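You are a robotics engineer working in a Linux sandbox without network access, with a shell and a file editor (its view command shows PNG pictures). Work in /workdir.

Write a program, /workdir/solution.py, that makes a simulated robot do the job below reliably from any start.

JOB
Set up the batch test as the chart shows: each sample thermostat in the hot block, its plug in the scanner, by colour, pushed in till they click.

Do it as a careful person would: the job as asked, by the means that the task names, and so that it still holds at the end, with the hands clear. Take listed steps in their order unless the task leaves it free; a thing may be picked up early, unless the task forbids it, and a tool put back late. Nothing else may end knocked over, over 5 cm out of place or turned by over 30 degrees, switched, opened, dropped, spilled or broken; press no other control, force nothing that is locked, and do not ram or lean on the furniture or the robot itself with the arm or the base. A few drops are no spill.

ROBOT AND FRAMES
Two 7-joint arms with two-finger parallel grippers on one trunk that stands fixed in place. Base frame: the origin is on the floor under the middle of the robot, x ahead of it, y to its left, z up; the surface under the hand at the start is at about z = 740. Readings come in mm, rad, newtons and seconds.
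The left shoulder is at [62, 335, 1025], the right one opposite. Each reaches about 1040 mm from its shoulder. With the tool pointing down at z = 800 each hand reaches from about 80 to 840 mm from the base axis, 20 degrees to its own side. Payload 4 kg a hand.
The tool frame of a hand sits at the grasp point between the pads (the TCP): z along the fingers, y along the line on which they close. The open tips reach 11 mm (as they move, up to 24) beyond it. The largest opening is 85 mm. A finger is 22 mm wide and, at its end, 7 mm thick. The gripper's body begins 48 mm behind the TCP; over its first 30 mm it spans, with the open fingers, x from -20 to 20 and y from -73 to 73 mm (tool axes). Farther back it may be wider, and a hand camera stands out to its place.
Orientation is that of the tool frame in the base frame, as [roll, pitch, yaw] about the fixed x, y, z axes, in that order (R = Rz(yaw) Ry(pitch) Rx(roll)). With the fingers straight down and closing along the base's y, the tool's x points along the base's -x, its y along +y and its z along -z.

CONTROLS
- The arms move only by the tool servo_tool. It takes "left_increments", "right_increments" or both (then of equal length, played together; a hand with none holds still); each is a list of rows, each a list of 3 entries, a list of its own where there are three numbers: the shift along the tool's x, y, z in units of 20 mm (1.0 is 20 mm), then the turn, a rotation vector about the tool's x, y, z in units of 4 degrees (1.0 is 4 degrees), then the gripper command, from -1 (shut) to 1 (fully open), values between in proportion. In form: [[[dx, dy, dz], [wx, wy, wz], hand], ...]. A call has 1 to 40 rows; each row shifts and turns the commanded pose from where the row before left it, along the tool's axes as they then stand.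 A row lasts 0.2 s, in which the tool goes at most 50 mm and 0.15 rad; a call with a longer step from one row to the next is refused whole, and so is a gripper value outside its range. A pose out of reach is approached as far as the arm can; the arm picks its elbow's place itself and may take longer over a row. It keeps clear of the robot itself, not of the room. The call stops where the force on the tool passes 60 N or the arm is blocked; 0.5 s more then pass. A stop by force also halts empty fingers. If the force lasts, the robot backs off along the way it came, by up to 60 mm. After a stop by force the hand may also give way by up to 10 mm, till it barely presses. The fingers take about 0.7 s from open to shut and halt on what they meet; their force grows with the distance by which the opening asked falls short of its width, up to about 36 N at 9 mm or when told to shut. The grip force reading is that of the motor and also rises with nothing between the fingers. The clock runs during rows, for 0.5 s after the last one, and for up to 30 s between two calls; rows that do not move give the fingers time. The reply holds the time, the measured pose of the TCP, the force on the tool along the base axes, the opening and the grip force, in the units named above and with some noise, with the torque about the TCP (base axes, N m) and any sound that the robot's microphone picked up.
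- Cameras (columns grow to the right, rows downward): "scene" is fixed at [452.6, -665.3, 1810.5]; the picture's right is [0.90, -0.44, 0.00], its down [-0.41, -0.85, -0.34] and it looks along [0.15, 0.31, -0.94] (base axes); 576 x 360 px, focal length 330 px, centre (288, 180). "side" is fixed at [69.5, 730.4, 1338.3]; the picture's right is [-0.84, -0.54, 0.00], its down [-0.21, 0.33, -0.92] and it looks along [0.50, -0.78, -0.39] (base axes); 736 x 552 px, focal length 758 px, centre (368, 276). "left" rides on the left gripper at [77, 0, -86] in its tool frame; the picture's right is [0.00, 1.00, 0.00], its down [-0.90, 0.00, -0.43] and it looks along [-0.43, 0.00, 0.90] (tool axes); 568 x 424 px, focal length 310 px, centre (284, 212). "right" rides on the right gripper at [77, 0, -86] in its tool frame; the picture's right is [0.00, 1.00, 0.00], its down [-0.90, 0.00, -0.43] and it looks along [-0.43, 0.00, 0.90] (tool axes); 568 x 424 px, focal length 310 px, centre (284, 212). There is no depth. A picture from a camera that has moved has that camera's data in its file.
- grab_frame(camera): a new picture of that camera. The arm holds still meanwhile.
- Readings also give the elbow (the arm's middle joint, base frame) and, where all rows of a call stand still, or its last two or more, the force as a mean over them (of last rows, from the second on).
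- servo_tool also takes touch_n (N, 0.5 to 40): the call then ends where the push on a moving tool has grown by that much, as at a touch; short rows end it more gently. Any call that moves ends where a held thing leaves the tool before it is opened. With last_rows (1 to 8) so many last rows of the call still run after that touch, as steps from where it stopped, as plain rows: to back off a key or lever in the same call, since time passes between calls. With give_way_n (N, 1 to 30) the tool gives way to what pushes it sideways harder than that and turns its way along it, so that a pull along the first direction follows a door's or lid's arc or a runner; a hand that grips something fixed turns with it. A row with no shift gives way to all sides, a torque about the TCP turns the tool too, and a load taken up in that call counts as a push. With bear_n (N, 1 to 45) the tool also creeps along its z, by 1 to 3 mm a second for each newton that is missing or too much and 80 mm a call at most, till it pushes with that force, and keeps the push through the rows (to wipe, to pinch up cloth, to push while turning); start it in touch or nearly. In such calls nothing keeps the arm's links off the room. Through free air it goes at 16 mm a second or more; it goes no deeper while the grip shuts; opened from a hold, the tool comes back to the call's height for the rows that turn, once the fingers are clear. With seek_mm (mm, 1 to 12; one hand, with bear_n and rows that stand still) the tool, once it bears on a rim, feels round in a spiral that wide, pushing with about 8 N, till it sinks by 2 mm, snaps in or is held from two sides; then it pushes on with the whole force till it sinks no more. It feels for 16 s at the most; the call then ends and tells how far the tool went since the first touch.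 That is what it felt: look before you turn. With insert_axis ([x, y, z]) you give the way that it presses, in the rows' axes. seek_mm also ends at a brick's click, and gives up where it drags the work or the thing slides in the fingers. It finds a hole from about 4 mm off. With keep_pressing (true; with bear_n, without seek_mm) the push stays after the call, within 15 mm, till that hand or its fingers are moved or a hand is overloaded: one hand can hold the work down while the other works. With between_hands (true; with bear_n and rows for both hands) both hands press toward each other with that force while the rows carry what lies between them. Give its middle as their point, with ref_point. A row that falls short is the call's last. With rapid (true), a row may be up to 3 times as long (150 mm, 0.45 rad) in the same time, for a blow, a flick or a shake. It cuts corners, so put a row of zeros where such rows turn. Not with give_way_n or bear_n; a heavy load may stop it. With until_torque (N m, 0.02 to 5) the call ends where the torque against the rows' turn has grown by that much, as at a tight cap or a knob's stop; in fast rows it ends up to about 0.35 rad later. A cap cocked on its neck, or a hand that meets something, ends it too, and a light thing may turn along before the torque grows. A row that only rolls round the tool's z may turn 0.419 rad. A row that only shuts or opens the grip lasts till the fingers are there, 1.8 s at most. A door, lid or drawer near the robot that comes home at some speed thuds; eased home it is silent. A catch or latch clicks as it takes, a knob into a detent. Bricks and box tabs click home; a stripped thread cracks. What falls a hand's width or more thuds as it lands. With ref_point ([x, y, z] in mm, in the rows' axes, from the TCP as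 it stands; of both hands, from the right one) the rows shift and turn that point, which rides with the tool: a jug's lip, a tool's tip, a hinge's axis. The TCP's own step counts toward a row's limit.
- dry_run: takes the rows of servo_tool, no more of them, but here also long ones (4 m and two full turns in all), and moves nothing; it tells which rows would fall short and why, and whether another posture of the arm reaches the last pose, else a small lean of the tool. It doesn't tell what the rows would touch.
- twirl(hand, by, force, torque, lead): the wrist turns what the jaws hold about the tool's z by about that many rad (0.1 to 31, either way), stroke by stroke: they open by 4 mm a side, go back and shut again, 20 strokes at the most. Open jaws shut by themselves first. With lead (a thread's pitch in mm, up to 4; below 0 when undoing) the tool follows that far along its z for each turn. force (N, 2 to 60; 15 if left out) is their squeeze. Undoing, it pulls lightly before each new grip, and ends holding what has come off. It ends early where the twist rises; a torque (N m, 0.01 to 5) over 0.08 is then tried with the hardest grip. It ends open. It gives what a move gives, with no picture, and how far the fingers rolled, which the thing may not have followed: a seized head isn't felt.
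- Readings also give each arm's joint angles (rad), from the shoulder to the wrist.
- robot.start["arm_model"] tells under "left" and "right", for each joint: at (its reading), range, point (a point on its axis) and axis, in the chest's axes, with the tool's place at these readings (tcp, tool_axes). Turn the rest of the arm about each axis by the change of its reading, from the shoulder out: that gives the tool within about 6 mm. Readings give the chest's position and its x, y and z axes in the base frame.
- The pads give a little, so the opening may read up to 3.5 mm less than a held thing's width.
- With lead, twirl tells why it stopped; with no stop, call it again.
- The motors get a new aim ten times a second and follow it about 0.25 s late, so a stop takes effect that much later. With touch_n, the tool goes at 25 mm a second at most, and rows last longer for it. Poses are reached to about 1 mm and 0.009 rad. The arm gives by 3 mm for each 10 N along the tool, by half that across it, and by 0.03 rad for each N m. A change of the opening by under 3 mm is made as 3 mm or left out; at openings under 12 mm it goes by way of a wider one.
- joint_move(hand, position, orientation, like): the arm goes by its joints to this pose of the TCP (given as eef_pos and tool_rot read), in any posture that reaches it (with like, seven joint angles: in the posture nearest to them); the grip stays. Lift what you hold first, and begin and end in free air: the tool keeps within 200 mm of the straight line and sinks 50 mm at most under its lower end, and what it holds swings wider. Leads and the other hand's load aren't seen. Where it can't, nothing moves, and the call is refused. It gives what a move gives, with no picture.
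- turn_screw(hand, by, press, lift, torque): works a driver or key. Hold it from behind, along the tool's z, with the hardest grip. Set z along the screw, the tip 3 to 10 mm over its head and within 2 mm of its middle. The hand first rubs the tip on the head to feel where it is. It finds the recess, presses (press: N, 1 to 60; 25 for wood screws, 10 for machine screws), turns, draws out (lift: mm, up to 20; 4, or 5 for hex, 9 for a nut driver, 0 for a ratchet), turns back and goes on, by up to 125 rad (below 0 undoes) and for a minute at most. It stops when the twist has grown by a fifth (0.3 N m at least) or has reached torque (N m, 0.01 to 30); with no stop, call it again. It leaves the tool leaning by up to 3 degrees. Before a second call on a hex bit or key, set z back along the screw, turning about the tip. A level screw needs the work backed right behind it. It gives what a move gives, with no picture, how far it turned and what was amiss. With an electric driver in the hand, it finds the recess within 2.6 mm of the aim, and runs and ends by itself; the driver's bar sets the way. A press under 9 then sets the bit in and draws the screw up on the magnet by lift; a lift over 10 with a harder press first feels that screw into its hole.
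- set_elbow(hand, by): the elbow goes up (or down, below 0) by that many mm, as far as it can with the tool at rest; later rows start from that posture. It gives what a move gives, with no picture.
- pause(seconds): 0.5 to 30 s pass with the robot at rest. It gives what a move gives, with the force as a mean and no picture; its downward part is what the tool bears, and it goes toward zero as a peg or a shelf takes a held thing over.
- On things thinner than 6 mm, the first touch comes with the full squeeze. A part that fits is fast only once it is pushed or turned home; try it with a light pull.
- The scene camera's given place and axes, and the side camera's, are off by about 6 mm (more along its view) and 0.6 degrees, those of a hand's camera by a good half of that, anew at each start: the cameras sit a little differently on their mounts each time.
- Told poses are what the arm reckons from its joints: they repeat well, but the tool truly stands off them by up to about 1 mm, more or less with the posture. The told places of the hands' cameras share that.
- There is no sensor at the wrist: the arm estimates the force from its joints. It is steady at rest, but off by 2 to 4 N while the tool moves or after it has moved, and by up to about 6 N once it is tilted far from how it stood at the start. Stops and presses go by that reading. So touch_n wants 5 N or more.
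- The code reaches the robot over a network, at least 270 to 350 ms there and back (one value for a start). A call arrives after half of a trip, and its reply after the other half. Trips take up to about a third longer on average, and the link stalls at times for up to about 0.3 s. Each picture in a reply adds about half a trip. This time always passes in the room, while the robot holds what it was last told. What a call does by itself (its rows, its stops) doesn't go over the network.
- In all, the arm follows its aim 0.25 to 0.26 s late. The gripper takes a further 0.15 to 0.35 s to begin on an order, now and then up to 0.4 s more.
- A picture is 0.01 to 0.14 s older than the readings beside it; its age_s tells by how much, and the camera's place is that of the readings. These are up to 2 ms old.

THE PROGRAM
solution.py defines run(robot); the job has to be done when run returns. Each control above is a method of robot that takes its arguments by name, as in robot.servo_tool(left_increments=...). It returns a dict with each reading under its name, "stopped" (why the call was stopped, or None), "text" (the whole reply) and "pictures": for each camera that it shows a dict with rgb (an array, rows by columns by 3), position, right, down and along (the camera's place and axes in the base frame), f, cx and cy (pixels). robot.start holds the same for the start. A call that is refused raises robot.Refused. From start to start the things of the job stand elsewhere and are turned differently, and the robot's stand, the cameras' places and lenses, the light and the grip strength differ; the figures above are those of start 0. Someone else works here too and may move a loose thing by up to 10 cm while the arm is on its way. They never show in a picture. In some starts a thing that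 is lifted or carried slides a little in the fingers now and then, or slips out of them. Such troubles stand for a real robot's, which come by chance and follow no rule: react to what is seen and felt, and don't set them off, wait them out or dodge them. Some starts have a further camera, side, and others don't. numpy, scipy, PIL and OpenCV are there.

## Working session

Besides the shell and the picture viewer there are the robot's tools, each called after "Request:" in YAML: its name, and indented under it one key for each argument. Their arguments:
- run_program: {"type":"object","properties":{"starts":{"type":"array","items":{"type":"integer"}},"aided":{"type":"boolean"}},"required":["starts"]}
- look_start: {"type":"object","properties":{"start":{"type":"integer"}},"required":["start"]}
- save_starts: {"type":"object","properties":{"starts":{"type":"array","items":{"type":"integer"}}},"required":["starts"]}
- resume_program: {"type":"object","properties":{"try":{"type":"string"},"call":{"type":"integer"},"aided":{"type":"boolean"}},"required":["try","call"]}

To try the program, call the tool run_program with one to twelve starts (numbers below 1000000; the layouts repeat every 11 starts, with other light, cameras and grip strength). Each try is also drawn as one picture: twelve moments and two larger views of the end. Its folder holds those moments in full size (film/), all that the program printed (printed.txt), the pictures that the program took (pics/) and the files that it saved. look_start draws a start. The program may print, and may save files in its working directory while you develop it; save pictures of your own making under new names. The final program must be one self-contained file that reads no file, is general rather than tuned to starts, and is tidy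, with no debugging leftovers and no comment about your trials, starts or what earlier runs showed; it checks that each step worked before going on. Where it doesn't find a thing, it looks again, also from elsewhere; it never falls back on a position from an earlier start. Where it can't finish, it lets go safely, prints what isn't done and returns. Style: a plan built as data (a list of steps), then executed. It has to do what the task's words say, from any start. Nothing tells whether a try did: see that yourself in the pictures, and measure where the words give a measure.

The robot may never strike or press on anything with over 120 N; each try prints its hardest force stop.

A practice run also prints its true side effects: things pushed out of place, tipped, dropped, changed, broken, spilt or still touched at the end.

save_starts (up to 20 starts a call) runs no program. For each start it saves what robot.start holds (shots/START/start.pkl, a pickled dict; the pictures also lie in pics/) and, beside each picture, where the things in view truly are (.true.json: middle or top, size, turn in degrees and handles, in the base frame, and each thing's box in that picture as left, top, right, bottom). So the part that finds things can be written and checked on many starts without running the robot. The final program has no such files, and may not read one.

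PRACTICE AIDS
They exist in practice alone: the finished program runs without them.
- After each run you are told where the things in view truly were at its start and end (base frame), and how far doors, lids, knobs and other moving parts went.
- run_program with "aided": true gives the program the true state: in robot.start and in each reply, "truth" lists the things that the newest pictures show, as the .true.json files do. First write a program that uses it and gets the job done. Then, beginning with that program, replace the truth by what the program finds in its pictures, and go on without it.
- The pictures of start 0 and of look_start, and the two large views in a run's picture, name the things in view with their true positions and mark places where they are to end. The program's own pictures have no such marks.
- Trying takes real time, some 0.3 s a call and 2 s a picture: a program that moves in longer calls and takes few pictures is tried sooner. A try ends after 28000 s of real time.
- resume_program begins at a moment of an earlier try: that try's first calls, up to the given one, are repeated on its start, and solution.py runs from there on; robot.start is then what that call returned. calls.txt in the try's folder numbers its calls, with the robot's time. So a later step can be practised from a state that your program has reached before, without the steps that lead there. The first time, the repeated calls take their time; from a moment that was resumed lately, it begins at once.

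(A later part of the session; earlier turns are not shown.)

View /workdir/runs/032_start71/film.png

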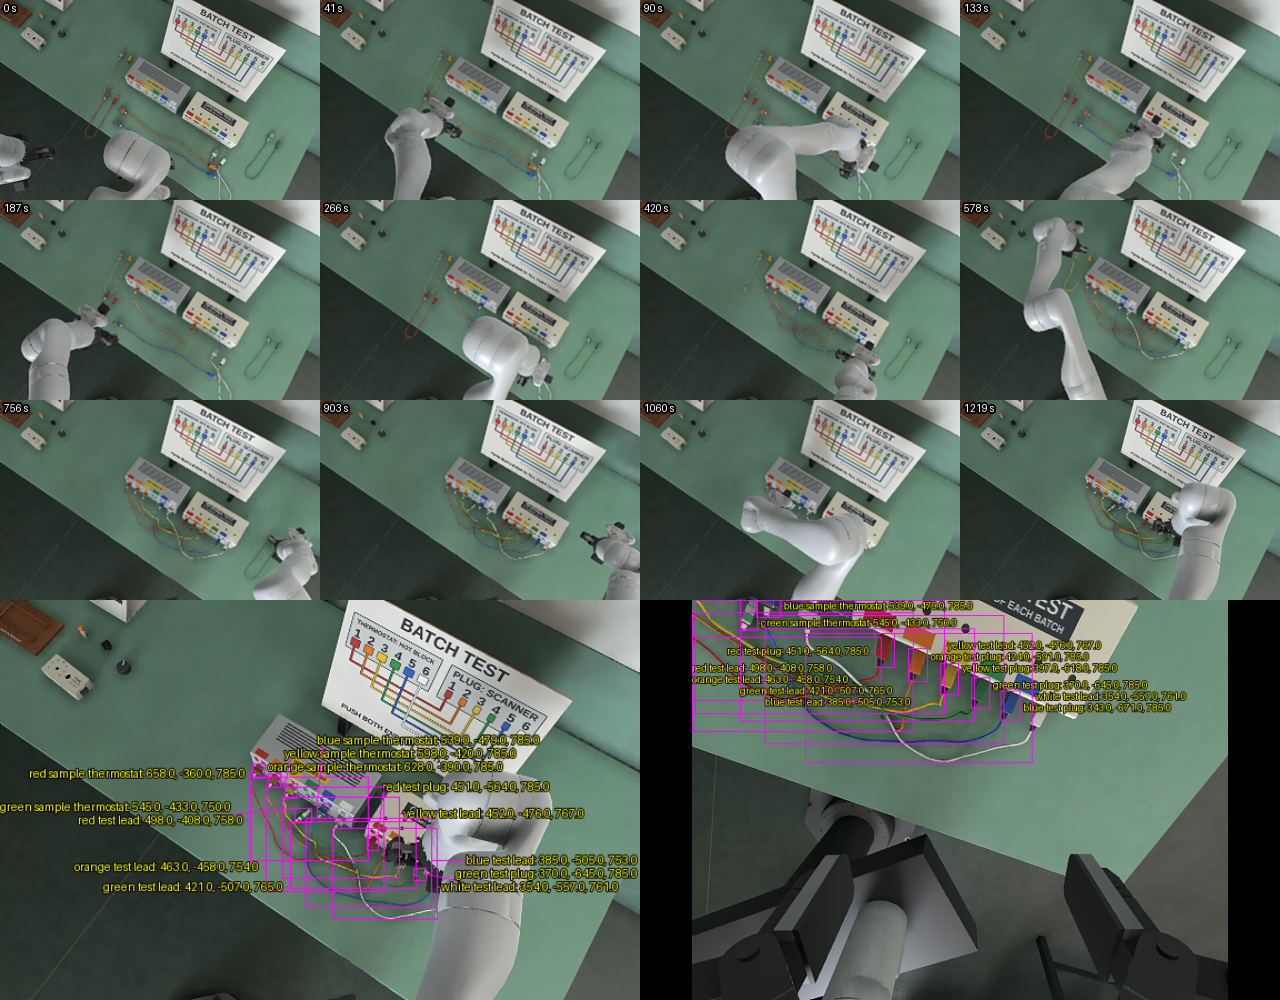

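```bash
cd /workdir && cat src/p4_bench.py
```

```text
# ----------------------------------------------------------------------------- what is known of the bench

HOVER = 85.0               # height of the last look above a grasp
CARRY_HEIGHTS = (62.0, 130.0)
SHIFT_HEIGHT = 18.0
SLIDING_PRESS = 2.5        # fingers that aim this far under an end's top press on it with a few newtons
APPROACH_GAP = 7.0         # between a nose and the panel before it is pushed in
SLACK_SPAN = 320.0         # a cord whose two boots are nearer together than this hangs slack
PATIENCE = 11.0            # the highest cost of a grip that is tried before the end is brought to a better place
PIVOT = 14.0               # an end gripped askew turns about a point this far behind the front of its body
# Ways to a better place (held by the body, pressed from above, pulled by the cord), with how unsure each one is.
DETOURS = {"shift": 0.0, "slide": 1.5, "draw": 2.0}

# The fingers shut at tool, from opening to width; what they then hold has the frame held.
Grip = namedtuple("Grip", "cost tool opening width held")
# That frame is led through poses, after which the lead is expected to lie along chain.
Route = namedtuple("Route", "cost poses chain")
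# The action is "take_home", or one of DETOURS.
Move = namedtuple("Move", "action hand name grip route")
# A cord of this colour meets a lead after a share of its length, and lies on top of it or not.
Crossing = namedtuple("Crossing", "share colour on_top")


def block_distance(points, low, high):
    """Distance of each point from a block that lies along the axes."""
    return np.linalg.norm(np.maximum(np.maximum(np.subtract(low, points), np.subtract(points, high)), 0), axis=-1)


def end_outline(kind):
    """Points on the body, nose and boot of an end."""
    shape = SHAPES[kind]
    body = corners(np.linspace(-shape.length, 0, 6), np.linspace(-0.5, 0.5, 4) * shape.width,
                   np.array([-0.3, 0.5]) * shape.height)
    nose = corners((shape.nose / 2, shape.nose), np.array([-1, 0, 1]) * (8 if kind == "thermostat" else 2), (2,))
    return np.vstack([body, nose, corners((-shape.length - 4, -shape.length - 8), (-2, 2), (2,))])


OUTLINES = {kind: end_outline(kind) for kind in KINDS}


def fingers_at(pose, front, bottom, tilt, width):
    """The tool's pose with the fingers shut to a width about a level frame's x axis.

    Their foremost corners lie at x = front, their lowest ones at z = bottom."""
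    rotation = hand_down(yaw_of(pose), tilt)
    tips = apply(pose, (front - 11 * np.cos(tilt), 0, bottom + 11 * np.sin(tilt)))
    return frame(tips - tip_reach(width) * rotation[:, 2], rotation)


def carried(grip, poses):
    """The tool's poses that bring what it holds to these poses."""
    return [pose @ inverse(grip.held) @ grip.tool for pose in poses]


class Bench:
    """Where the boxes, the ends and the cords were last seen."""

    def __init__(self, hot_block):
        self.panels = both_panels(hot_block)
        self.ends, self.plugged, self.courses = {}, set(), {}
        self.lost = {}                                         # where the ends were that a later picture did not show
        self.beneath = {name: set() for name in NAMES}         # the cords that an end is known to lie on top of
        self.cells = np.where(np.vectorize(off_boxes)(PLAN_VIEW) == PLAN_VIEW, UNSEEN, BARE)

    def place(self, point, z=0.0, yaw=0.0):
        """A level frame at a point of the plan view."""
        return self.panels["thermostat"] @ level_frame(point.real, point.imag, z, yaw)

    def point(self, pose, ahead=0.0):
        """A frame's origin, or a point on its x axis, in the plan view."""
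        return complex(*apply(inverse(self.panels["thermostat"]) @ pose, (ahead, 0, 0))[:2])

    def heading(self, pose):
        return yaw_of(inverse(self.panels["thermostat"]) @ pose)

    def socket(self, name):
        return socket_frame(self.panels[name[1]], name[1], name[0])

    def pose_of(self, name):
        """Where an end is, or None if that is not known."""
        return self.socket(name) if name in self.plugged else self.ends[name].pose if name in self.ends else None

    def note(self, picture):
        """Take in a picture; returns the loose ends that it shows well, by name."""
        solids = [box_corners(self.panels[kind], kind, 1.0) for kind in KINDS]
        solids += [end_corners(self.socket(name), name[1]) for name in self.plugged]
        scene = Scene(picture, self.panels["thermostat"], solids)
        found = scene.find_ends([name for name in NAMES if name not in self.plugged])
        found = {name: end for name, end in found.items()
                 if self.room(end.pose[None, :3, 3]) > 0 and inland(self.point(end.pose, -10)) > -20}
        for name, end in list(self.ends.items()):
            if scene.shows(end_corners(end.pose, name[1]), picture.focal, 5):
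                self.lose(name)
        plain = {name: end for name, end in found.items() if scene.shows(end_top(end.pose, name[1]), picture.focal, 20)}
        for name, end in found.items():
            if end.score + 0.25 * (name in plain) > self.ends.get(name, end._replace(score=0)).score:
                self.ends[name] = end
        for name, end in plain.items():
            self.beneath[name] = {colour for colour in COLOURS if not scene.lies_over(colour, end)}
        seen, cells = scene.cords([*found.values(), *self.ends.values()])
        self.cells[seen] = cells[seen]
        self.cells[(cells == BARE) & (inland(PLAN_VIEW) < 0)] = UNSEEN
        self.courses.clear()
        return plain

    def lose(self, name):
        if name in self.ends:
            self.lost[name] = self.point(self.ends.pop(name).pose)

    def foresee(self, name, chain):
        """Take a lead to lie along a chain that begins at the named end, until a picture tells better."""
        index = COLOURS.index(name[0])
        self.cells[self.cells == index] = BARE
        self.cells.flat[cell_at(evenly(chain[2:-2], 600))] = index
        for colours in self.beneath.values():
            colours.discard(name[0])
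        for one, points in ((name, chain), (partner(name), chain[::-1])):
            pose = self.pose_of(one)
            if one not in self.plugged and (pose is None or abs(self.point(pose) - points[0]) > 10):
                self.ends[one], self.beneath[one] = self.end_along(one, points), set(COLOURS)
        self.courses.clear()

    def end_along(self, name, chain):
        """The end that a chain begins with, as a guess."""
        return End(name, self.place(chain[0], SHAPES[name[1]].height / 2, np.angle(chain[0] - chain[2])), 0.0)

    def course(self, name):
        """A lead's chain from the named end on."""
        if name not in self.courses:
            first, last = sorted((name, partner(name)), key=lambda one: (one not in self.plugged, one not in self.ends))
            start, goal = self.pose_of(first), self.pose_of(last)
            path = follow_cord(self.cells, name[0], self.point(start, -BOOT - 3),
                               None if goal is None else self.point(goal, -BOOT - 3),
                               [self.point(pose) for pose in (start, goal) if pose is not None])
            cord = ndimage.uniform_filter1d(path, 5, mode="nearest")
            if goal is None and inland(cord[-1]) < 10 < inland(cord[0]):         # the rest hangs over the edge
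                cord = cord[:np.flatnonzero(inland(cord) > 10)[-1] + 1]
                rest = max(LINK * (LINKS - 5) - length_of(cord), 10)
                cord = np.append(cord, cord[-1] - rest * (1 if cord[-1].real < BENCH_FRONT + 15 else 1j))
            cord = evenly(cord, LINKS - 4)
            front = cord[-1] + BOOT * np.exp(1j * np.angle(cord[-1] - cord[-3])) if goal is None else self.point(goal)
            chain = np.concatenate([evenly([self.point(start), cord[0]], 3)[:2], cord, evenly([cord[-1], front], 3)[1:]])
            self.courses[first], self.courses[last] = chain, chain[::-1]
        return self.courses[name]

    def crossings(self, name, colours):
        """Where cords of these colours meet a lead.  Of two that cross, the lower one is seen cut in two."""
        line, found = evenly(self.course(name), 140), []
        for colour in set(colours) - {name[0]}:
            gaps = distances(line, self.cords([colour]))
            for k in np.flatnonzero((gaps < 4) & (gaps == ndimage.minimum_filter1d(gaps, 7)) & (inland(line) > 5)):
                row, column = np.unravel_index(cell_at(line[k]), PLAN_VIEW.shape)
                cells = self.cells[row - 8:row + 9, column - 8:column + 9]
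                own, other = (cells == COLOURS.index(one) for one in (name[0], colour))
                if other.sum() > 12:
                    found.append(Crossing(k / len(line), colour, len(blobs(own, 4)) > len(blobs(other, 4))))
        return found

    def loose(self, but):
        """The colours of the leads that have a loose end, but for one."""
        return {name[0] for name in self.ends} - {but}

    def cords(self, colours):
        """The points of the plan view that have a cord of one of these colours on them."""
        return PLAN_VIEW[np.isin(self.cells, [COLOURS.index(colour) for colour in colours])]

    def middles(self, colour):
        """The middles of the loose ends that are not of this colour."""
        return np.array([self.point(end.pose, -8) for name, end in self.ends.items() if name[0] != colour])

    def room(self, points):
        """How far the nearest of these points is from a box, the chart or an end that is plugged in."""
        least = np.inf
        for kind, box in BOXES.items():
            local = apply(inverse(self.panels[kind]), points)
            least = min(least, block_distance(local, (0, -box.half_width, 0), (box.depth, box.half_width, BOX_HEIGHT)).min())
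            low = local[(local[:, 2] < BOX_HEIGHT) & (local[:, 0] > -70)]
            for name in self.plugged if len(low) else ():
                if name[1] == kind:
                    y, half = socket_frame(np.eye(4), kind, name[0])[1, 3], SHAPES[kind].width / 2
                    least = min(least, block_distance(low, (-BOOT - 2, y - half, 35), (0, y + half, SOCKET_HEIGHT + 6)).min())
        local = apply(inverse(self.panels["thermostat"]), points)
        local[:, 0] -= 0.45 * np.maximum(local[:, 2] - 100, 0)
        return min(least, block_distance(local, (125, -375, 0), (500, 95, 380)).min())

    def hand_room(self, tools, opening):
        """The least room of the hand in these poses."""
        return min(self.room(apply(tool, hand_points(round(opening)))) for tool in tools)

    def in_sight(self, tool, points):
        """Whether nothing fixed stands between the camera of a hand and these points."""
        camera = apply(tool, CAMERA_MOUNT)
        return self.room(np.vstack([points + (camera - points) * share for share in np.linspace(0.05, 1, 30)])) > 1.5


# ----------------------------------------------------------------------------- choosing moves

class Planner(Bench):
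    """Works out how to take each end, which way to carry it, and what that would do to the others."""

    def things_near(self, point, name, by_cord):
        """Points, with weights, on the cords and loose ends round a point, but for what is to be gripped."""
        parts = [(apply(end.pose, OUTLINES[other[1]]), 2.0) for other, end in self.ends.items()
                 if (other != name or by_cord) and abs(self.point(end.pose) - point) < 90]
        for colour in set(COLOURS) - {name[0] if by_cord else None}:
            cord = self.cords([colour])
            cord = cord[np.abs(cord - point) < 70]
            heights = np.full(len(cord), 3.2)
            for other in self.plugged:         # a cord sinks to the bench only some way from its socket
                if other[0] == colour:
                    heights = np.maximum(heights, SOCKET_HEIGHT - 0.4 * np.abs(cord - self.point(self.socket(other), -BOOT)))
            parts.append((apply(self.panels["thermostat"], np.column_stack([cord.real, cord.imag, heights])), 0.25))
        return np.vstack([points for points, _ in parts]), np.concatenate([np.full(len(points), weight) for points, weight in parts])

    @staticmethod
    def clutter(things, grip):
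        """How much of these things the fingers would meet as they come down and shut."""
        points, weights = things
        x, y, z = apply(inverse(grip.tool), points).T
        depth = tip_reach(grip.opening) - z
        lean = np.maximum(depth, 0) * np.hypot(*grip.tool[:2, 2]) / -grip.tool[2, 2]
        return weights[(x > -12.5) & (x < 12.5 + lean) & (depth > -0.6)
                       & (np.abs(y) > grip.width / 2 - 2) & (np.abs(y) < grip.opening / 2 + 11 + 0.4 * depth)].sum()

    def ranked(self, grips, things):
        """Those of some grips that keep the hand off the boxes, with the clutter added to their cost, best first."""
        grips = [grip._replace(cost=grip.cost + self.clutter(things, grip)) for grip in grips
                 if self.hand_room([grip.tool], grip.opening) > 4]
        return sorted(grips, key=lambda grip: grip.cost)

    def covering(self, end):
        """The colours of the cords that may lie over an end.  Its own one does, where it comes by from a socket."""
        found = set()
        if partner(end.name) in self.plugged:
            line = evenly(self.course(end.name), 140)
            found |= {end.name[0]} if nearest(line[:17], line[40:]) < 15 else set()
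        for colour in set(COLOURS) - {end.name[0]} - self.beneath[end.name]:
            local = (self.cords([colour]) - self.point(end.pose, -13)) * np.exp(-1j * self.heading(end.pose))
            sides = local.imag[(np.abs(local.real) < 16) & (np.abs(local.imag) < 18)]
            if min(np.sum(sides > 6), np.sum(sides < -6)) > 3:
                found.add(colour)
        return found

    def pinning(self, name):
        """The colours of the loose leads that lie on what would be lifted with an end."""
        share = 1.0 if partner(name) in self.plugged else 0.6
        line, loose = evenly(self.course(name), 140)[:int(140 * share)], self.loose(name[0])
        found = {crossing.colour for crossing in self.crossings(name, loose) if crossing.on_top and crossing.share < share}
        found |= {other[0] for other, end in self.ends.items()
                  if nearest(self.point(end.pose, -10), line) < 9 and name[0] not in self.covering(end)}
        return (found | self.covering(self.ends[name]) if name in self.ends else found) & loose

    def grips(self, end):
        """Ways to take an end across its body, from behind, so that it can be plugged in."""
        shape, covered, options = SHAPES[end.name[1]], bool(self.covering(end)), []
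        swings = (0, 20, -20, 40, -40) if end.name[1] == "plug" else (0, 20, -20)      # a wide body would not turn square
        for swing, tilt, gap in itertools.product(swings, range(15, 50, 5), (7, 4)):
            held = end.pose @ level_frame(-PIVOT, 0, 0, np.radians(swing)) @ frame((PIVOT, 0, 0))
< truncated lines 259-297 >
...st = abs(swing) / 20 + tilt / 25 + abs(self.heading(held)) / 2
            options.append(Grip(cost, fingers_at(held, 17, -1.5, np.radians(tilt), 0), 24 + abs(swing) / 5, 0, held))
        return self.ranked(options, self.things_near(chain[link], name, True))

    def crowding(self, colour, chain):
        """How ill the end that a chain begins with would lie for being taken, from 0 upward."""
        middle = (chain[0] + chain[1]) / 2
        return (3 * ramp(self.room(self.place(middle, 10)[None, :3, 3]), 85, 15) ** 2 + max(60 - inland(middle), 0) / 20
                + ramp(nearest(middle, self.middles(colour)), 55, 25) + 0.7 * ramp(nearest(middle, chain[6:]), 35, 12)
                + ramp(nearest(middle, self.cords(set(COLOURS) - {colour})), 40, 12))

    def disturbance(self, colour, shapes, heights):
        """How much a part of a lead that is dragged through these shapes would upset the loose things."""
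        moving = np.abs(np.diff(shapes, axis=0)) > 3
        grounded = np.arange(shapes.shape[1]) * LINK >= 1.2 * np.reshape(heights, (-1, 1))
        swept = shapes[1:][moving & grounded]
        cost = sum(ramp(nearest(middle, swept), 18, 8) + ramp(nearest(middle, shapes[-1]), 32, 12)
                   for middle in self.middles(colour))
        trail = shapes[1:, -1][moving[:, -1]]
        return (cost + ramp(nearest(trail, self.middles(colour)), 35, 15)
                + 0.7 * ramp(nearest(trail, self.cords(set(COLOURS) - {colour})), 14, 4))

    def route(self, name, poses):
        """What comes of leading a loose end through these poses, to rest at the last one."""
        colour, start, chain = name[0], self.ends[name].pose, self.course(name)
        way, anchored = between([start] + poses, 15, 0.4), partner(name) in self.plugged
        shapes = drag(chain[2:], [self.point(step, -BOOT) for step in way], anchored)
        cost = self.disturbance(colour, shapes, [step[2, 3] - start[2, 3] for step in way])
        after = np.concatenate([[self.point(poses[-1]), self.point(poses[-1], -BOOT / 2)], shapes[-1]])
        if anchored:
            anchor = apply(self.socket(partner(name)), (-BOOT, 0, 0))
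            spans = [np.linalg.norm(apply(step, (-BOOT, 0, 0)) - anchor) for step in way]
            return Route(cost + (max(spans + [SLACK_SPAN]) - max(spans[0], SLACK_SPAN)) / 8, poses, after)
        trailed = abs(after[-1] - chain[-1])
        cost += 0.7 * ramp(nearest(after[-1], after[:-7]), 32, 12)
        return Route(cost + ramp(trailed, 10, 40) * (0.3 + self.crowding(colour, after[::-1])) + trailed / 300, poses, after)

    def reaches(self, hand, grip, poses):
        """Whether a hand can come down for a grip and lead what it holds through these poses."""
        return in_reach(hand, [shifted(grip.tool, (0, 0, HOVER + 40)), grip.tool] + carried(grip, poses))

    # ------------------------------------------------------------------ taking an end home

    def ways_home(self, name, pose):
        """Ways of an end from the bench, along a lane in front of the boxes, into its socket, as (cost, poses)."""
        start, yaw, socket = self.point(pose), self.heading(pose), self.socket(name)
        goal, middle = self.point(socket), -BOX_SPACING / 2
        outward = 20 * np.sign(start.imag - middle) * (abs(start.imag - middle) > 270)
        lanes = (-120, -75, -170) if abs(start.imag - goal.imag) > 150 else (-70, -110)
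        for lane, height in itertools.product(lanes, CARRY_HEIGHTS):
            poses = [self.place(start, CARRY_HEIGHTS[0], yaw)]
            if start.real > -60 or abs(start.imag - goal.imag) > 150:
                aside = complex(lane, start.imag + (outward if start.real > -40 else 0.35 * (goal - start).imag))
                poses += [self.place((3 * start + aside) / 4, height, yaw), self.place(aside, height, yaw)]
            poses += [self.place(goal + lane, height), self.place(goal - 50, CARRY_HEIGHTS[0]), socket]
            doubles_back = start.real > 0          # low over its own cord, it would throw a loop in it
            yield 0.05 * lanes.index(lane) + 0.2 * (doubles_back != (height > CARRY_HEIGHTS[0])), poses

    def routes_home(self, name):
        """The routes home of a loose end, the one that does least harm first."""
        routes = [(cost, self.route(name, poses)) for cost, poses in self.ways_home(name, self.ends[name].pose)]
        return sorted((route._replace(cost=route.cost + cost) for cost, route in routes), key=lambda route: route.cost)

    def move_home(self, name, hands):
        """The best way to carry a loose end to its socket, or None."""
        end, beyond = self.ends[name], self.socket(name) @ frame((12, 0, 0))
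        options = itertools.product([] if end.on_edge else self.grips(end), self.routes_home(name), hands)
        for grip, route, hand in sorted(options, key=lambda o: o[0].cost + 6 * o[1].cost + 2 * hands.index(o[2])):
            if self.reaches(hand, grip, route.poses + [beyond]):
                return Move("take_home", hand, name, grip, route)
        return None

    def within_grasp(self, end, hands):
        """Whether a hand could take an end square from where it lies, and bring it home."""
        for hand, tilt, (_, poses) in itertools.product(hands, (15, 25, 35), self.ways_home(end.name, end.pose)):
            grip = Grip(0, fingers_at(end.pose, -3, -4, np.radians(tilt), 18), 32, 18, end.pose)
            if self.hand_room([grip.tool], grip.opening) > 12 and self.reaches(hand, grip, poses):
                return True
        return False

    # ------------------------------------------------------------------ bringing an end to a better place

    def best_feasible(self, action, name, hands, options):
        """The best of these (route, grips) that a hand can do; one that leaves the end out of grasp counts as poor."""
        def rated(route):
            if self.within_grasp(self.end_along(name, route.chain), hands):
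                return route
            return route._replace(cost=route.cost + 6 + abs(route.chain[0] - complex(-120, -BOX_SPACING / 2)) / 50)

        options = [(rated(route), grips) for route, grips in sorted(options, key=lambda option: option[0].cost)[:120]]
        for route, grips in sorted(options, key=lambda option: option[0].cost):
            for grip, hand in itertools.product(grips, hands):
                if (self.reaches(hand, grip, route.poses)
                        and self.hand_room(between(carried(grip, route.poses), 30, 0.3), grip.opening) > 4):
                    return Move(action, hand, name, grip, route)
        return None

    def move_by_body(self, action, name, hands):
        """The best way to shift or slide an end to where a hand can take it properly, or None."""
        end, chain, lifted = self.ends[name], self.course(name), action == "shift"
        grips = self.shifting_grips(end) if lifted else self.sliding_grips(end)
        grips = [grip for grip in grips if grip.cost < 12 and any(self.reaches(hand, grip, []) for hand in hands)][:12]
        if not grips or end.on_edge or self.covering(end):
            return None
        start, z, routes = self.point(end.pose, -PIVOT), SHAPES[name[1]].height / 2 + 2.5 * lifted, []
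        for distance, direction, turn in itertools.product((30, 55, 80, 110), range(0, 360, 30), (0, 35, -35) if lifted else (0,)):
            goal = start + distance * np.exp(1j * np.radians(direction))
            down = self.place(goal, z, self.heading(end.pose) + np.radians(turn)) @ frame((PIVOT, 0, 0))
            if inland(goal) > 30 and self.room(end_corners(down, name[1])) > 20:
                route = self.route(name, [shifted(pose, (0, 0, SHIFT_HEIGHT * lifted)) for pose in (end.pose, down)] + [down])
                after = route.chain
                slack = max(abs(chain[2] - chain[8]) - abs(after[2] - chain[8]), 0)          # it would lie in a loop
                kink = abs(np.angle((after[0] - after[2]) / (after[2] - after[6])))
                cost = distance / 100 + slack / 40 + kink / 2 + 1.5 * self.crowding(name[0], after)
                if not lifted:
                    cost += 3 * ramp(nearest(evenly([start, goal], 9)[1:], self.cords(set(COLOURS) - {name[0]})), 16, 6)
                routes.append(route._replace(cost=route.cost + cost))
        return self.best_feasible(action, name, hands, [(route, grips) for route in routes])

    def move_to_topple(self, name, hands):
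        """The best way to brush an end that stands on its edge over with the shut fingers, or None."""
        end, options = self.ends[name], []
        for side in (1, -1) if end.on_edge else ():
            route = self.route(name, [end.pose @ frame((0, side * y, 0)) for y in (0, 32, 32)])
            grips = [grip for grip in self.sliding_grips(end, -20 * side) if grip.cost < 12][:20]
            options += [(route._replace(cost=route.cost + self.crowding(name[0], route.chain) + grips[0].cost / 3), grips)] if grips else []
        return self.best_feasible("slide", name, hands, options)

    def pulls(self, name, grip, link):
        """Routes for a pinched link of a lead's chain that let the named end trail to a free place."""
        colour, chain, anchored = name[0], self.course(name), partner(name) in self.plugged
        across = {crossing.colour for crossing in self.crossings(name, COLOURS) if crossing.on_top}
        tether = length_of(chain[link:-2]) - 15 if anchored else np.inf
        for x, y in itertools.product((-70, -105, -140, -175), range(-200, 201, 50)):
            goal = complex(x, chain[link].imag + y)
            way = evenly([chain[link], goal], int(abs(goal - chain[link]) / 15) + 2)[1:]
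            ahead, behind = drag(chain[link::-1], way, False), drag(chain[link:], way, anchored)
            after = np.concatenate([ahead[-1, ::-1], behind[-1, 1:]])
            if abs(after[0] - chain[0]) > 35 and abs(goal - chain[-3]) < tether and inland(goal) > 50 and goal.imag < 440:
                cost = len(way) / 25 + link / 20 + abs(np.angle(after[0] - after[2])) / 4 + 1.5 * self.crowding(colour, after)
                cost += self.disturbance(colour, ahead, 0) + self.disturbance(colour, behind, 0)
                cost += ramp(abs(after[-1] - chain[-1]), 10, 40) * self.crowding(colour, after[::-1])
                cost += sum((6 if other in across else 0.5) * ramp(nearest(way, self.cords([other])), 25, 12)
                            for other in set(COLOURS) - {colour})
                turn = wrap(2 * (np.angle(after[link - 3] - goal) - self.heading(grip.held))) / 2      # along the trailing cord
                yaw = self.heading(grip.held) + np.clip(turn, -0.8, 0.8)
                poses = [shifted(grip.held, (0, 0, SHIFT_HEIGHT)), self.place(goal, SHIFT_HEIGHT, yaw), self.place(way[-2:][0], 3, yaw)]
                yield Route(cost, poses, after)

    def hauls(self, name, grip, link):
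        """Routes for a link pinched at the bench's edge: up till the hanging end has come over, then down sideways."""
        chain, yaw = self.course(name), self.heading(grip.held)
        top, free = chain[min(link + 14, LINKS - 2)], length_of(chain[:link + 1]) + 25
        inward, height = np.exp(1j * np.angle(top - chain[link])), np.sqrt(max(free ** 2 - 140 ** 2, 60 ** 2))
        for side in (1, -1):
            goal = top - (80 + 0.5j * side * height) * inward
            after = np.append(evenly([top - 140 * inward, goal], link + 1), evenly([goal, chain[-1]], LINKS - link)[1:])
            poses = [self.place(point, z, yaw) for point, z in ((chain[link + 2], 50), (top, height), (goal, 18), (goal, 3))]
            yield Route(self.crowding(name[0], after) + ramp(nearest(goal, self.middles(name[0])), 80, 30), poses, after)

    def move_by_cord(self, name, hands):
        """The best way to draw an end by its cord to where a hand can take it, or None."""
        chain, cord, options = self.course(name), self.cords([name[0]]), []
        hangs, edge = inland(chain[0]) < -20, np.argmax(inland(chain) > 15)
        for link in range(edge, min(edge + 3, LINKS - 8)) if hangs else range(4, LINKS - 8):
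            strays = cord[distances(cord, evenly(chain[link - 4:link + 5], 60)) > 7]          # a loop would catch a finger
            if inland(chain[link]) > 15 and nearest(chain[link], cord) < 3 and np.sum(np.abs(strays - chain[link]) < 32) < 6:
                grips = (grip for grip in self.pinches(name, chain, link) if any(self.reaches(hand, grip, []) for hand in hands))
                for grip in itertools.islice(grips, 1):
                    options += [(route, [grip]) for route in (self.hauls if hangs else self.pulls)(name, grip, link) if grip.cost < 8]
        return self.best_feasible("draw", name, hands, options)

    # ------------------------------------------------------------------ what to do next

    def next_move(self, name, hands, tried):
        """The move for an end, given the actions tried on it so far: home if it lies well, else to a better place."""
        if name not in self.ends:
            return None if self.pose_of(partner(name)) is None else self.move_by_cord(name, hands)
        home = self.move_home(name, hands)
        patience = max(PATIENCE + 5 * sum(map(tried.count, DETOURS)) - 12 * tried.count("take_home"), 4)
        if home is not None and home.grip.cost <= patience:
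            return home
        detours = [self.move_by_body("shift", name, hands), self.move_by_body("slide", name, hands),
                   self.move_to_topple(name, hands), self.move_by_cord(name, hands)]
        return min(filter(None, detours), default=home,
                   key=lambda move: DETOURS[move.action] + 1.5 * tried.count(move.action) + move.route.cost + move.grip.cost / 3)

    def untimeliness(self, colour):
        """How ill it suits to take up a lead while the other loose ones lie where they do."""
        names = [name for name in self.ends if name[0] == colour]
        if not names:
            return 20.0
        chain, pins = self.course(names[0]), set().union(*map(self.pinning, names))
        sockets = np.array([self.point(self.socket((colour, kind))) for kind in KINDS])
        overhung = sum(ramp(nearest(middle, np.subtract.outer(sockets, (20, 45, 70))), 75, 25) for middle in self.middles(colour))
        in_front = np.mean((chain.real < 0) & (np.abs(chain.imag + BOX_SPACING / 2) < BOX_SPACING))
        remote = nearest(-0.5j * BOX_SPACING, chain) / 300         # the near ones lie in the way of the far ones
        return 3 * len(pins) + overhung - 8 * in_front + remote + min(self.routes_home(name)[0].cost for name in names)

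    def awkwardness(self, name, hands):
        """How ill it suits to begin a lead with this end."""
        if name not in self.ends:
            return -1.0            # it has to be hauled in while the other end is still free
        home = self.move_home(name, hands)
        return self.routes_home(name)[0].cost + (1.5 if home is None else min(home.grip.cost, 20) / 20)
```

```bash
cd /workdir && sed -n 1,290p src/p5_job.py
```

```text
# ----------------------------------------------------------------------------- doing the job

FLYING_ROOM = (150, 0)     # an empty hand travels this high above the bench and this far before the panels
SWINGING_ROOMS = ((250, 130), (200, 130), (250, 40))        # a move by the joints swings wide and needs more
CLEAR_HEIGHT = 215.0       # no plugged cord reaches a hand that is this high
SURVEY_SPOTS = (-110 - 20j, -110 - 300j, -70 - 530j, 90 - 530j, -70 + 240j, 90 + 250j)
ANY_SIDE = (0, 0.6, -0.6, 1.2, -1.2)
PUSH_LIMIT = 48.0
RIM_FORCE = 12.0           # a nose that has not entered at this push stands on the socket's rim
SNAG_FORCE = 13.0          # a cord that holds a carried end back by this much has caught on something
SEATED = -1.4              # an end that stands farther out of its socket than this is not home


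def view_of(target, distance, heading, tilt):
    """The tool's pose from which its camera sees a place just ahead of the fingers."""
    rotation = hand_down(heading, tilt)
    sight = rotation @ rot(1, 0.15) @ CAMERA_LOOK
    return frame(target - distance * sight - rotation @ CAMERA_MOUNT, rotation)


def parking_place(hand):
    side = 1 if hand == "left" else -1
    return frame((330, side * 600, 1060), hand_down(side * 0.4, 0))


class Job:
    """The actions that the plan is made of."""

    def __init__(self, robot):
        self.robot, self.bench = robot, None
        self.arms = {hand: Arm(robot, hand) for hand in HANDS}
        self.mounts = {hand: np.zeros(6) for hand in HANDS}
        self.views, self.calibrated, self.parked, self.working = [], set(), set(), "right"
        self.tried = {name: [] for name in NAMES}
        self.begun, self.pushed_home, self.done = set(), set(), set()
        self.next_lead, self.waits = None, dict.fromkeys(COLOURS, 0)

    # ------------------------------------------------------------------ getting about

    def hands(self):
        """Both hands, the one at work first."""
        return sorted(HANDS, key=lambda hand: hand != self.working)

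    def travel(self, hand, pose):
        """Bring an empty hand to a pose, over the top of everything, with the other one out of the way."""
        for other in HANDS:
            if other != hand:
                self.park(other)
        self.parked.discard(hand)
        self.working = hand
        self.fly(self.arms[hand], pose)
        return self.arms[hand]

    def way_up(self, pose, height, distance):
        """From a pose straight up to a height above the bench, then back to a distance before the panels."""
        high = shifted(pose, (0, 0, max(0, BENCH_HEIGHT + height - pose[2, 3])))
        return [high, shifted(high, -max(0, self.bench.point(pose).real + distance) * self.bench.panels["plug"][:3, 0])]

    def fly(self, arm, pose):
        arm.ask_opening(FULL_OPENING)
        way = [arm.aim, pose]
        if np.linalg.norm(pose[:2, 3] - arm.aim[:2, 3]) > 60 or self.bench.hand_room(between(way, 20, 0.2), FULL_OPENING) < 5:
            way[1:1] = self.way_up(arm.aim, *FLYING_ROOM) + self.way_up(pose, *FLYING_ROOM)[::-1]
        if not arm.can_follow(way[1:]) or arm.move(*way[1:]):
            if np.linalg.norm(arm.force) > 10:
                self.get_clear(arm)
            self.swing_over(arm, pose)

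    def swing_over(self, arm, pose):
        """Get to a pose in a fresh posture, which is taken up in the open air."""
        arm.move(*self.way_up(arm.aim, *SWINGING_ROOMS[0]))
        ways = (self.way_up(pose, *room)[::-1] for room in SWINGING_ROOMS + (FLYING_ROOM,))
        way = next((way for way in ways if in_reach(arm.hand, way)), self.way_up(pose, *FLYING_ROOM)[:1])
        arm.swing_to(way[0])
        stopped = arm.move(*way[1:], pose)
        if stopped:
            raise Trouble(f"the {arm.hand} hand did not get to its place: {stopped}")

    def get_clear(self, arm):
        """Raise an empty hand by touch.  A cord that hangs on it is given slack, so that it drops off."""
        for opening in (FULL_OPENING, 10, FULL_OPENING, 10):
            if np.linalg.norm(arm.force) > 7:
                slack = [shifted(arm.aim, reach * arm.force / np.linalg.norm(arm.force)) for reach in (75, 50, 25, 0)]
                arm.move(next(pose for pose in slack if pose is slack[-1] or pose[2, 3] > BENCH_HEIGHT + 55
                              and self.bench.hand_room([pose], FULL_OPENING) > 8), step=15)
                arm.set_opening(opening)
                print("  slack", arm.force)  # dev
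            if not arm.move(self.way_up(arm.aim, CLEAR_HEIGHT, 0)[0], step=10, touch_n=8) and np.linalg.norm(arm.force) < 9:
                return
            print("  held", arm.force)  # dev
        raise Trouble(f"a cord hangs on the {arm.hand} hand")

    def park(self, hand):
        if hand not in self.parked:
            if self.bench is None:
                self.arms[hand].swing_to(parking_place(hand))
            else:
                self.fly(self.arms[hand], parking_place(hand))
            self.parked.add(hand)

    def stand_clear(self):
        for hand in HANDS:
            self.park(hand)

    # ------------------------------------------------------------------ looking

    def find_boxes(self):
        """Place the boxes roughly from whichever cameras show them, then closely with a hand's camera."""
        self.stand_clear()
        cameras = self.robot.start["pictures"]
        pictures = [Picture(data) for data in cameras.values()]
        pictures += [Picture(self.robot.grab_frame(camera=camera)["pictures"][camera]) for camera in cameras if camera not in HANDS]
        for _, hot_block in guess_station(pictures):
            self.bench, self.views = Planner(hot_block), []
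            try:
                return self.calibrate(min(HANDS, key=lambda hand: np.linalg.norm(self.bench.panels["plug"][:3, 3] - SHOULDERS[hand])))
            except Trouble:
                self.stand_clear()
        raise Trouble("the hot block and the scanner are not to be seen")

    def calibrate(self, hand):
        """Measure the boxes' places, and how the hand's camera sits, from several sides."""
        if hand in self.calibrated:
            return
        bench = self.bench
        kinds = sorted(KINDS, key=lambda kind: np.linalg.norm(bench.panels[kind][:3, 3] - SHOULDERS[hand]))
        for kind in kinds[:1] if self.calibrated else kinds:
            panel = bench.panels[kind]
            for swing, tilts in ((55, (30, 45)), (20, (55, 45)), (-20, (55, 45)), (-55, (30, 45)), (0, (15, 25, 35))):
                poses = [view_of(apply(panel, (0, y, 80)), 200, yaw_of(panel) + np.radians(swing), np.radians(tilt))
                         for y in (0, 50, -50) for tilt in tilts]
                pose = next((pose for pose in poses if in_reach(hand, [pose])), None)
                if pose is not None and (kind == kinds[0] or abs(swing) == 20):
                    self.views.append((hand, self.travel(hand, pose).picture()))
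        panels, mounts = bench.panels, self.mounts
        for search in (16, 6, 3):
            panels, mounts, marks, misfit = adjust_station(self.views, panels, mounts, search)
        print(" calibration", hand, marks, round(misfit, 2), np.round(mounts[hand], 1), [np.round([*panel[:3, 3], np.degrees(yaw_of(panel))], 2) for panel in panels.values()])  # dev
        if misfit > 0.8 or min(marks.values()) < 8:
            raise Trouble("the labels of the boxes are not where they were expected")
        bench.panels, self.mounts = panels, mounts
        self.calibrated.add(hand)

    def picture_from(self, hand, pose):
        self.calibrate(hand)
        return self.travel(hand, pose).picture().correct(self.mounts[hand])

    def picture_of(self, target, distance, swings, tilts, hands=None):
        """A picture of a place by the first of these hands that can get a clear sight of it, or None."""
        heading = yaw_of(self.bench.panels["thermostat"])
        hands = hands or sorted(HANDS, key=lambda hand: np.linalg.norm(target - SHOULDERS[hand]) - 150 * (hand == self.working))
        for hand, tilt, swing in itertools.product(hands, tilts, swings):
            pose = view_of(target, distance, heading + swing, np.radians(tilt))
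            if in_reach(hand, [pose]) and self.bench.hand_room([pose], FULL_OPENING) > 15 and self.bench.in_sight(pose, target):
                return self.picture_from(hand, pose)
        return None

    def look_at(self, point, distance, swings=ANY_SIDE, hands=None):
        """Look down on a point of the plan view; returns the loose ends that are seen well."""
        picture = self.picture_of(self.bench.place(point)[:3, 3], distance, swings, (20, 30, 10, 40, 50), hands)
        return self.bench.note(picture) if picture else {}

    def survey(self):
        """Map the leads."""
        for spot in SURVEY_SPOTS:
            self.look_at(spot, 300)

    def search(self, name):
        """Look for a loose end: from several sides where it was last seen and where its cord leads, then all over the bench."""
        bench = self.bench
        for swings in (ANY_SIDE, (1.0, 1.5), (-1.0, -1.5)):
            if name not in bench.ends and name in bench.lost:
                self.look_at(bench.lost[name], 250, swings)
            if name not in bench.ends and bench.pose_of(partner(name)) is not None:
                chain = bench.course(name)
                tip = off_boxes(next((point for point in chain[1:] if inland(point) > 0), chain[-1]))
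                self.look_at(tip + 10 * np.exp(1j * np.angle(tip - complex(500, -BOX_SPACING / 2))), 250, swings)
        bench.lost.pop(name, None)
        for spot in SURVEY_SPOTS:
            if name not in bench.ends:
                self.look_at(spot, 280)

    def examine(self, name):
        """Look closely wherever a lead comes near another loose one."""
        line = evenly(self.bench.course(name), 60)
        near = line[(distances(line, self.bench.cords(self.bench.loose(name[0]))) < 22) & (inland(line) > 5)]
        while len(near):
            spot = near[np.abs(near - near[0]) < 70].mean()
            self.look_at(spot - 15, 200)
            near = near[np.abs(near - spot) > 70]

    def depths(self, kind, colours, swings=(0, 0.25, -0.25)):
        """How far the ends of these colours stand out of their sockets (below 0); None for an empty socket."""
        sockets = {colour: self.bench.socket((colour, kind)) for colour in colours}
        target = np.mean([apply(socket, (-15, 0, 12)) for socket in sockets.values()], axis=0)
        picture = self.picture_of(target, 185, swings, (30, 25, 35, 40))
        if picture is None:
            raise Trouble(f"no hand can look at the {BOXES[kind].name}")
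        marks, pixels = find_marks(picture, self.bench.panels[kind], kind, 5)
        if len(marks) > 2:         # the labels show by how much the hand truly stands off its reading
            picture.centre += np.median(pixels - picture.project(apply(self.bench.panels[kind], marks)), axis=0)
        print(" marks", len(marks), picture.centre)  # dev
        self.bench.note(picture)
        scene = Scene(picture, self.bench.panels["thermostat"])
        fits = {colour: scene.slide_fit((colour, kind), socket, -13, 3) for colour, socket in sockets.items()}
        print(" depths", kind, {colour: (float(depth), round(float(score), 2)) for colour, (depth, score) in fits.items()})  # dev
        return {colour: depth if score > 0.13 else None for colour, (depth, score) in fits.items()}

    def depth(self, name):
        """The same for one end; a bad result is checked from another side."""
        for swings in ((0, 0.25, -0.25), (0.4, -0.4, 0)):
            depth = self.depths(name[1], name[:1], swings)[name[0]]
            if depth is not None and depth > SEATED:
                break
        return depth

    # ------------------------------------------------------------------ handling a lead

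    def confirm(self, move, fussy):
        """Look closely at what a move is to grip.  Returns the move brought up to date, or None if it no longer fits."""
        bench, name, grip, by_cord = self.bench, move.name, move.grip, move.action == "draw"
        hover, was, point = shifted(grip.tool, (0, 0, HOVER)), bench.ends.get(name), bench.point(grip.held)
        clutter = bench.clutter(bench.things_near(point, name, by_cord), grip)
        if bench.in_sight(hover, apply(grip.held, corners((-8, 8), (-8, 8), (2,))) if by_cord else end_corners(was.pose, name[1])):
            seen = bench.note(self.picture_from(move.hand, hover))
        else:
            seen = self.look_at(bench.point(grip.held, -10), 200, ANY_SIDE + (1.8, -1.8), [move.hand])
        if by_cord:
            cord = bench.cords([name[0]])
            gap = nearest(point, cord)
            if gap > 12:
                return None
            change = bench.place(cord[np.abs(cord - point) < gap + 2].mean()) @ inverse(bench.place(point))
        elif name in seen:
            change = seen[name].pose @ inverse(was.pose)
            if (abs(bench.point(seen[name].pose, -PIVOT) - bench.point(was.pose, -PIVOT)) > 12
                    or abs(yaw_of(change)) > 0.25 or seen[name].on_edge != was.on_edge):
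                return None
        else:
            bench.lose(name)
            self.search(name)
            return None
        grip = grip._replace(tool=change @ grip.tool, held=change @ grip.held)
        if fussy and bench.clutter(bench.things_near(point, name, by_cord), grip) > clutter + 2:
            return None
        return move._replace(grip=grip) if bench.hand_room([grip.tool], grip.opening) > 2 else None

    def line_up(self, name):
        """Choose the next move for an end and hover over it, once a look has confirmed it."""
        self.search(name)
        for attempt in range(6):
            move = self.bench.move_by_cord(name, self.hands()) if attempt == 4 else None      # the end will not show well
            move = move or self.bench.next_move(name, self.hands(), self.tried[name])
            if move is None:
                raise Trouble("no hand can get at it" if name in self.bench.ends else "it is nowhere to be seen")
            print(" ", name, "plan", move.hand, move.action, np.round(self.bench.point(move.grip.held)), "heading %.0f" % np.degrees(self.bench.heading(move.grip.tool)), "tilt %.0f" % np.degrees(np.arccos(-move.grip.tool[2, 2])), "opening %.0f cost %.1f route %.2f" % (move.grip.opening, move.grip.cost, move.route.cost), np.round([self.bench.point(p) for p in move.route.poses[1:-1]][:3]), "z %.0f" % (move.route.poses[1][2, 3] - 740))  # dev
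            move = self.confirm(move, fussy=attempt < 3)
            if move is not None:
                hover = shifted(move.grip.tool, (0, 0, HOVER))
                arm = self.arms[move.hand]
                if np.linalg.norm(arm.aim[:3, 3] - hover[:3, 3]) > 20 or np.linalg.norm(turn_between(arm.aim, hover)) > 0.3:
                    self.travel(move.hand, hover)
                way = [move.grip.tool] + carried(move.grip, move.route.poses)
                if not arm.can_follow(way):
                    self.swing_over(arm, hover)
                if arm.can_follow(way):
                    return move
                self.tried[name].append(move.action)
        raise Trouble("it does not stay in sight and in reach")

    def come_down(self, arm, tool, leeway=3.5):
        """Lower the fingers to a pose, by touch for the last part of the way."""
        stopped = arm.move(shifted(tool, (0, 0, 16)), step=15)
        for _ in range(3):
            if not stopped and np.linalg.norm(arm.pose[:3, 3] - tool[:3, 3]) > 1.3:
                arm.aim = arm.pose
                stopped = arm.move(tool, step=4, touch_n=8)
        if arm.pose[2, 3] > tool[2, 3] + leeway:
            raise Trouble("the fingers met something on the way down")

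    def shut_on(self, arm, grip):
        arm.set_opening(grip.opening)
        self.come_down(arm, grip.tool)
        arm.set_opening(0)

    def rest_on(self, arm, grip):
        arm.set_opening(0)
        self.come_down(arm, grip.tool, leeway=10)

    def pinch(self, arm, grip):
```

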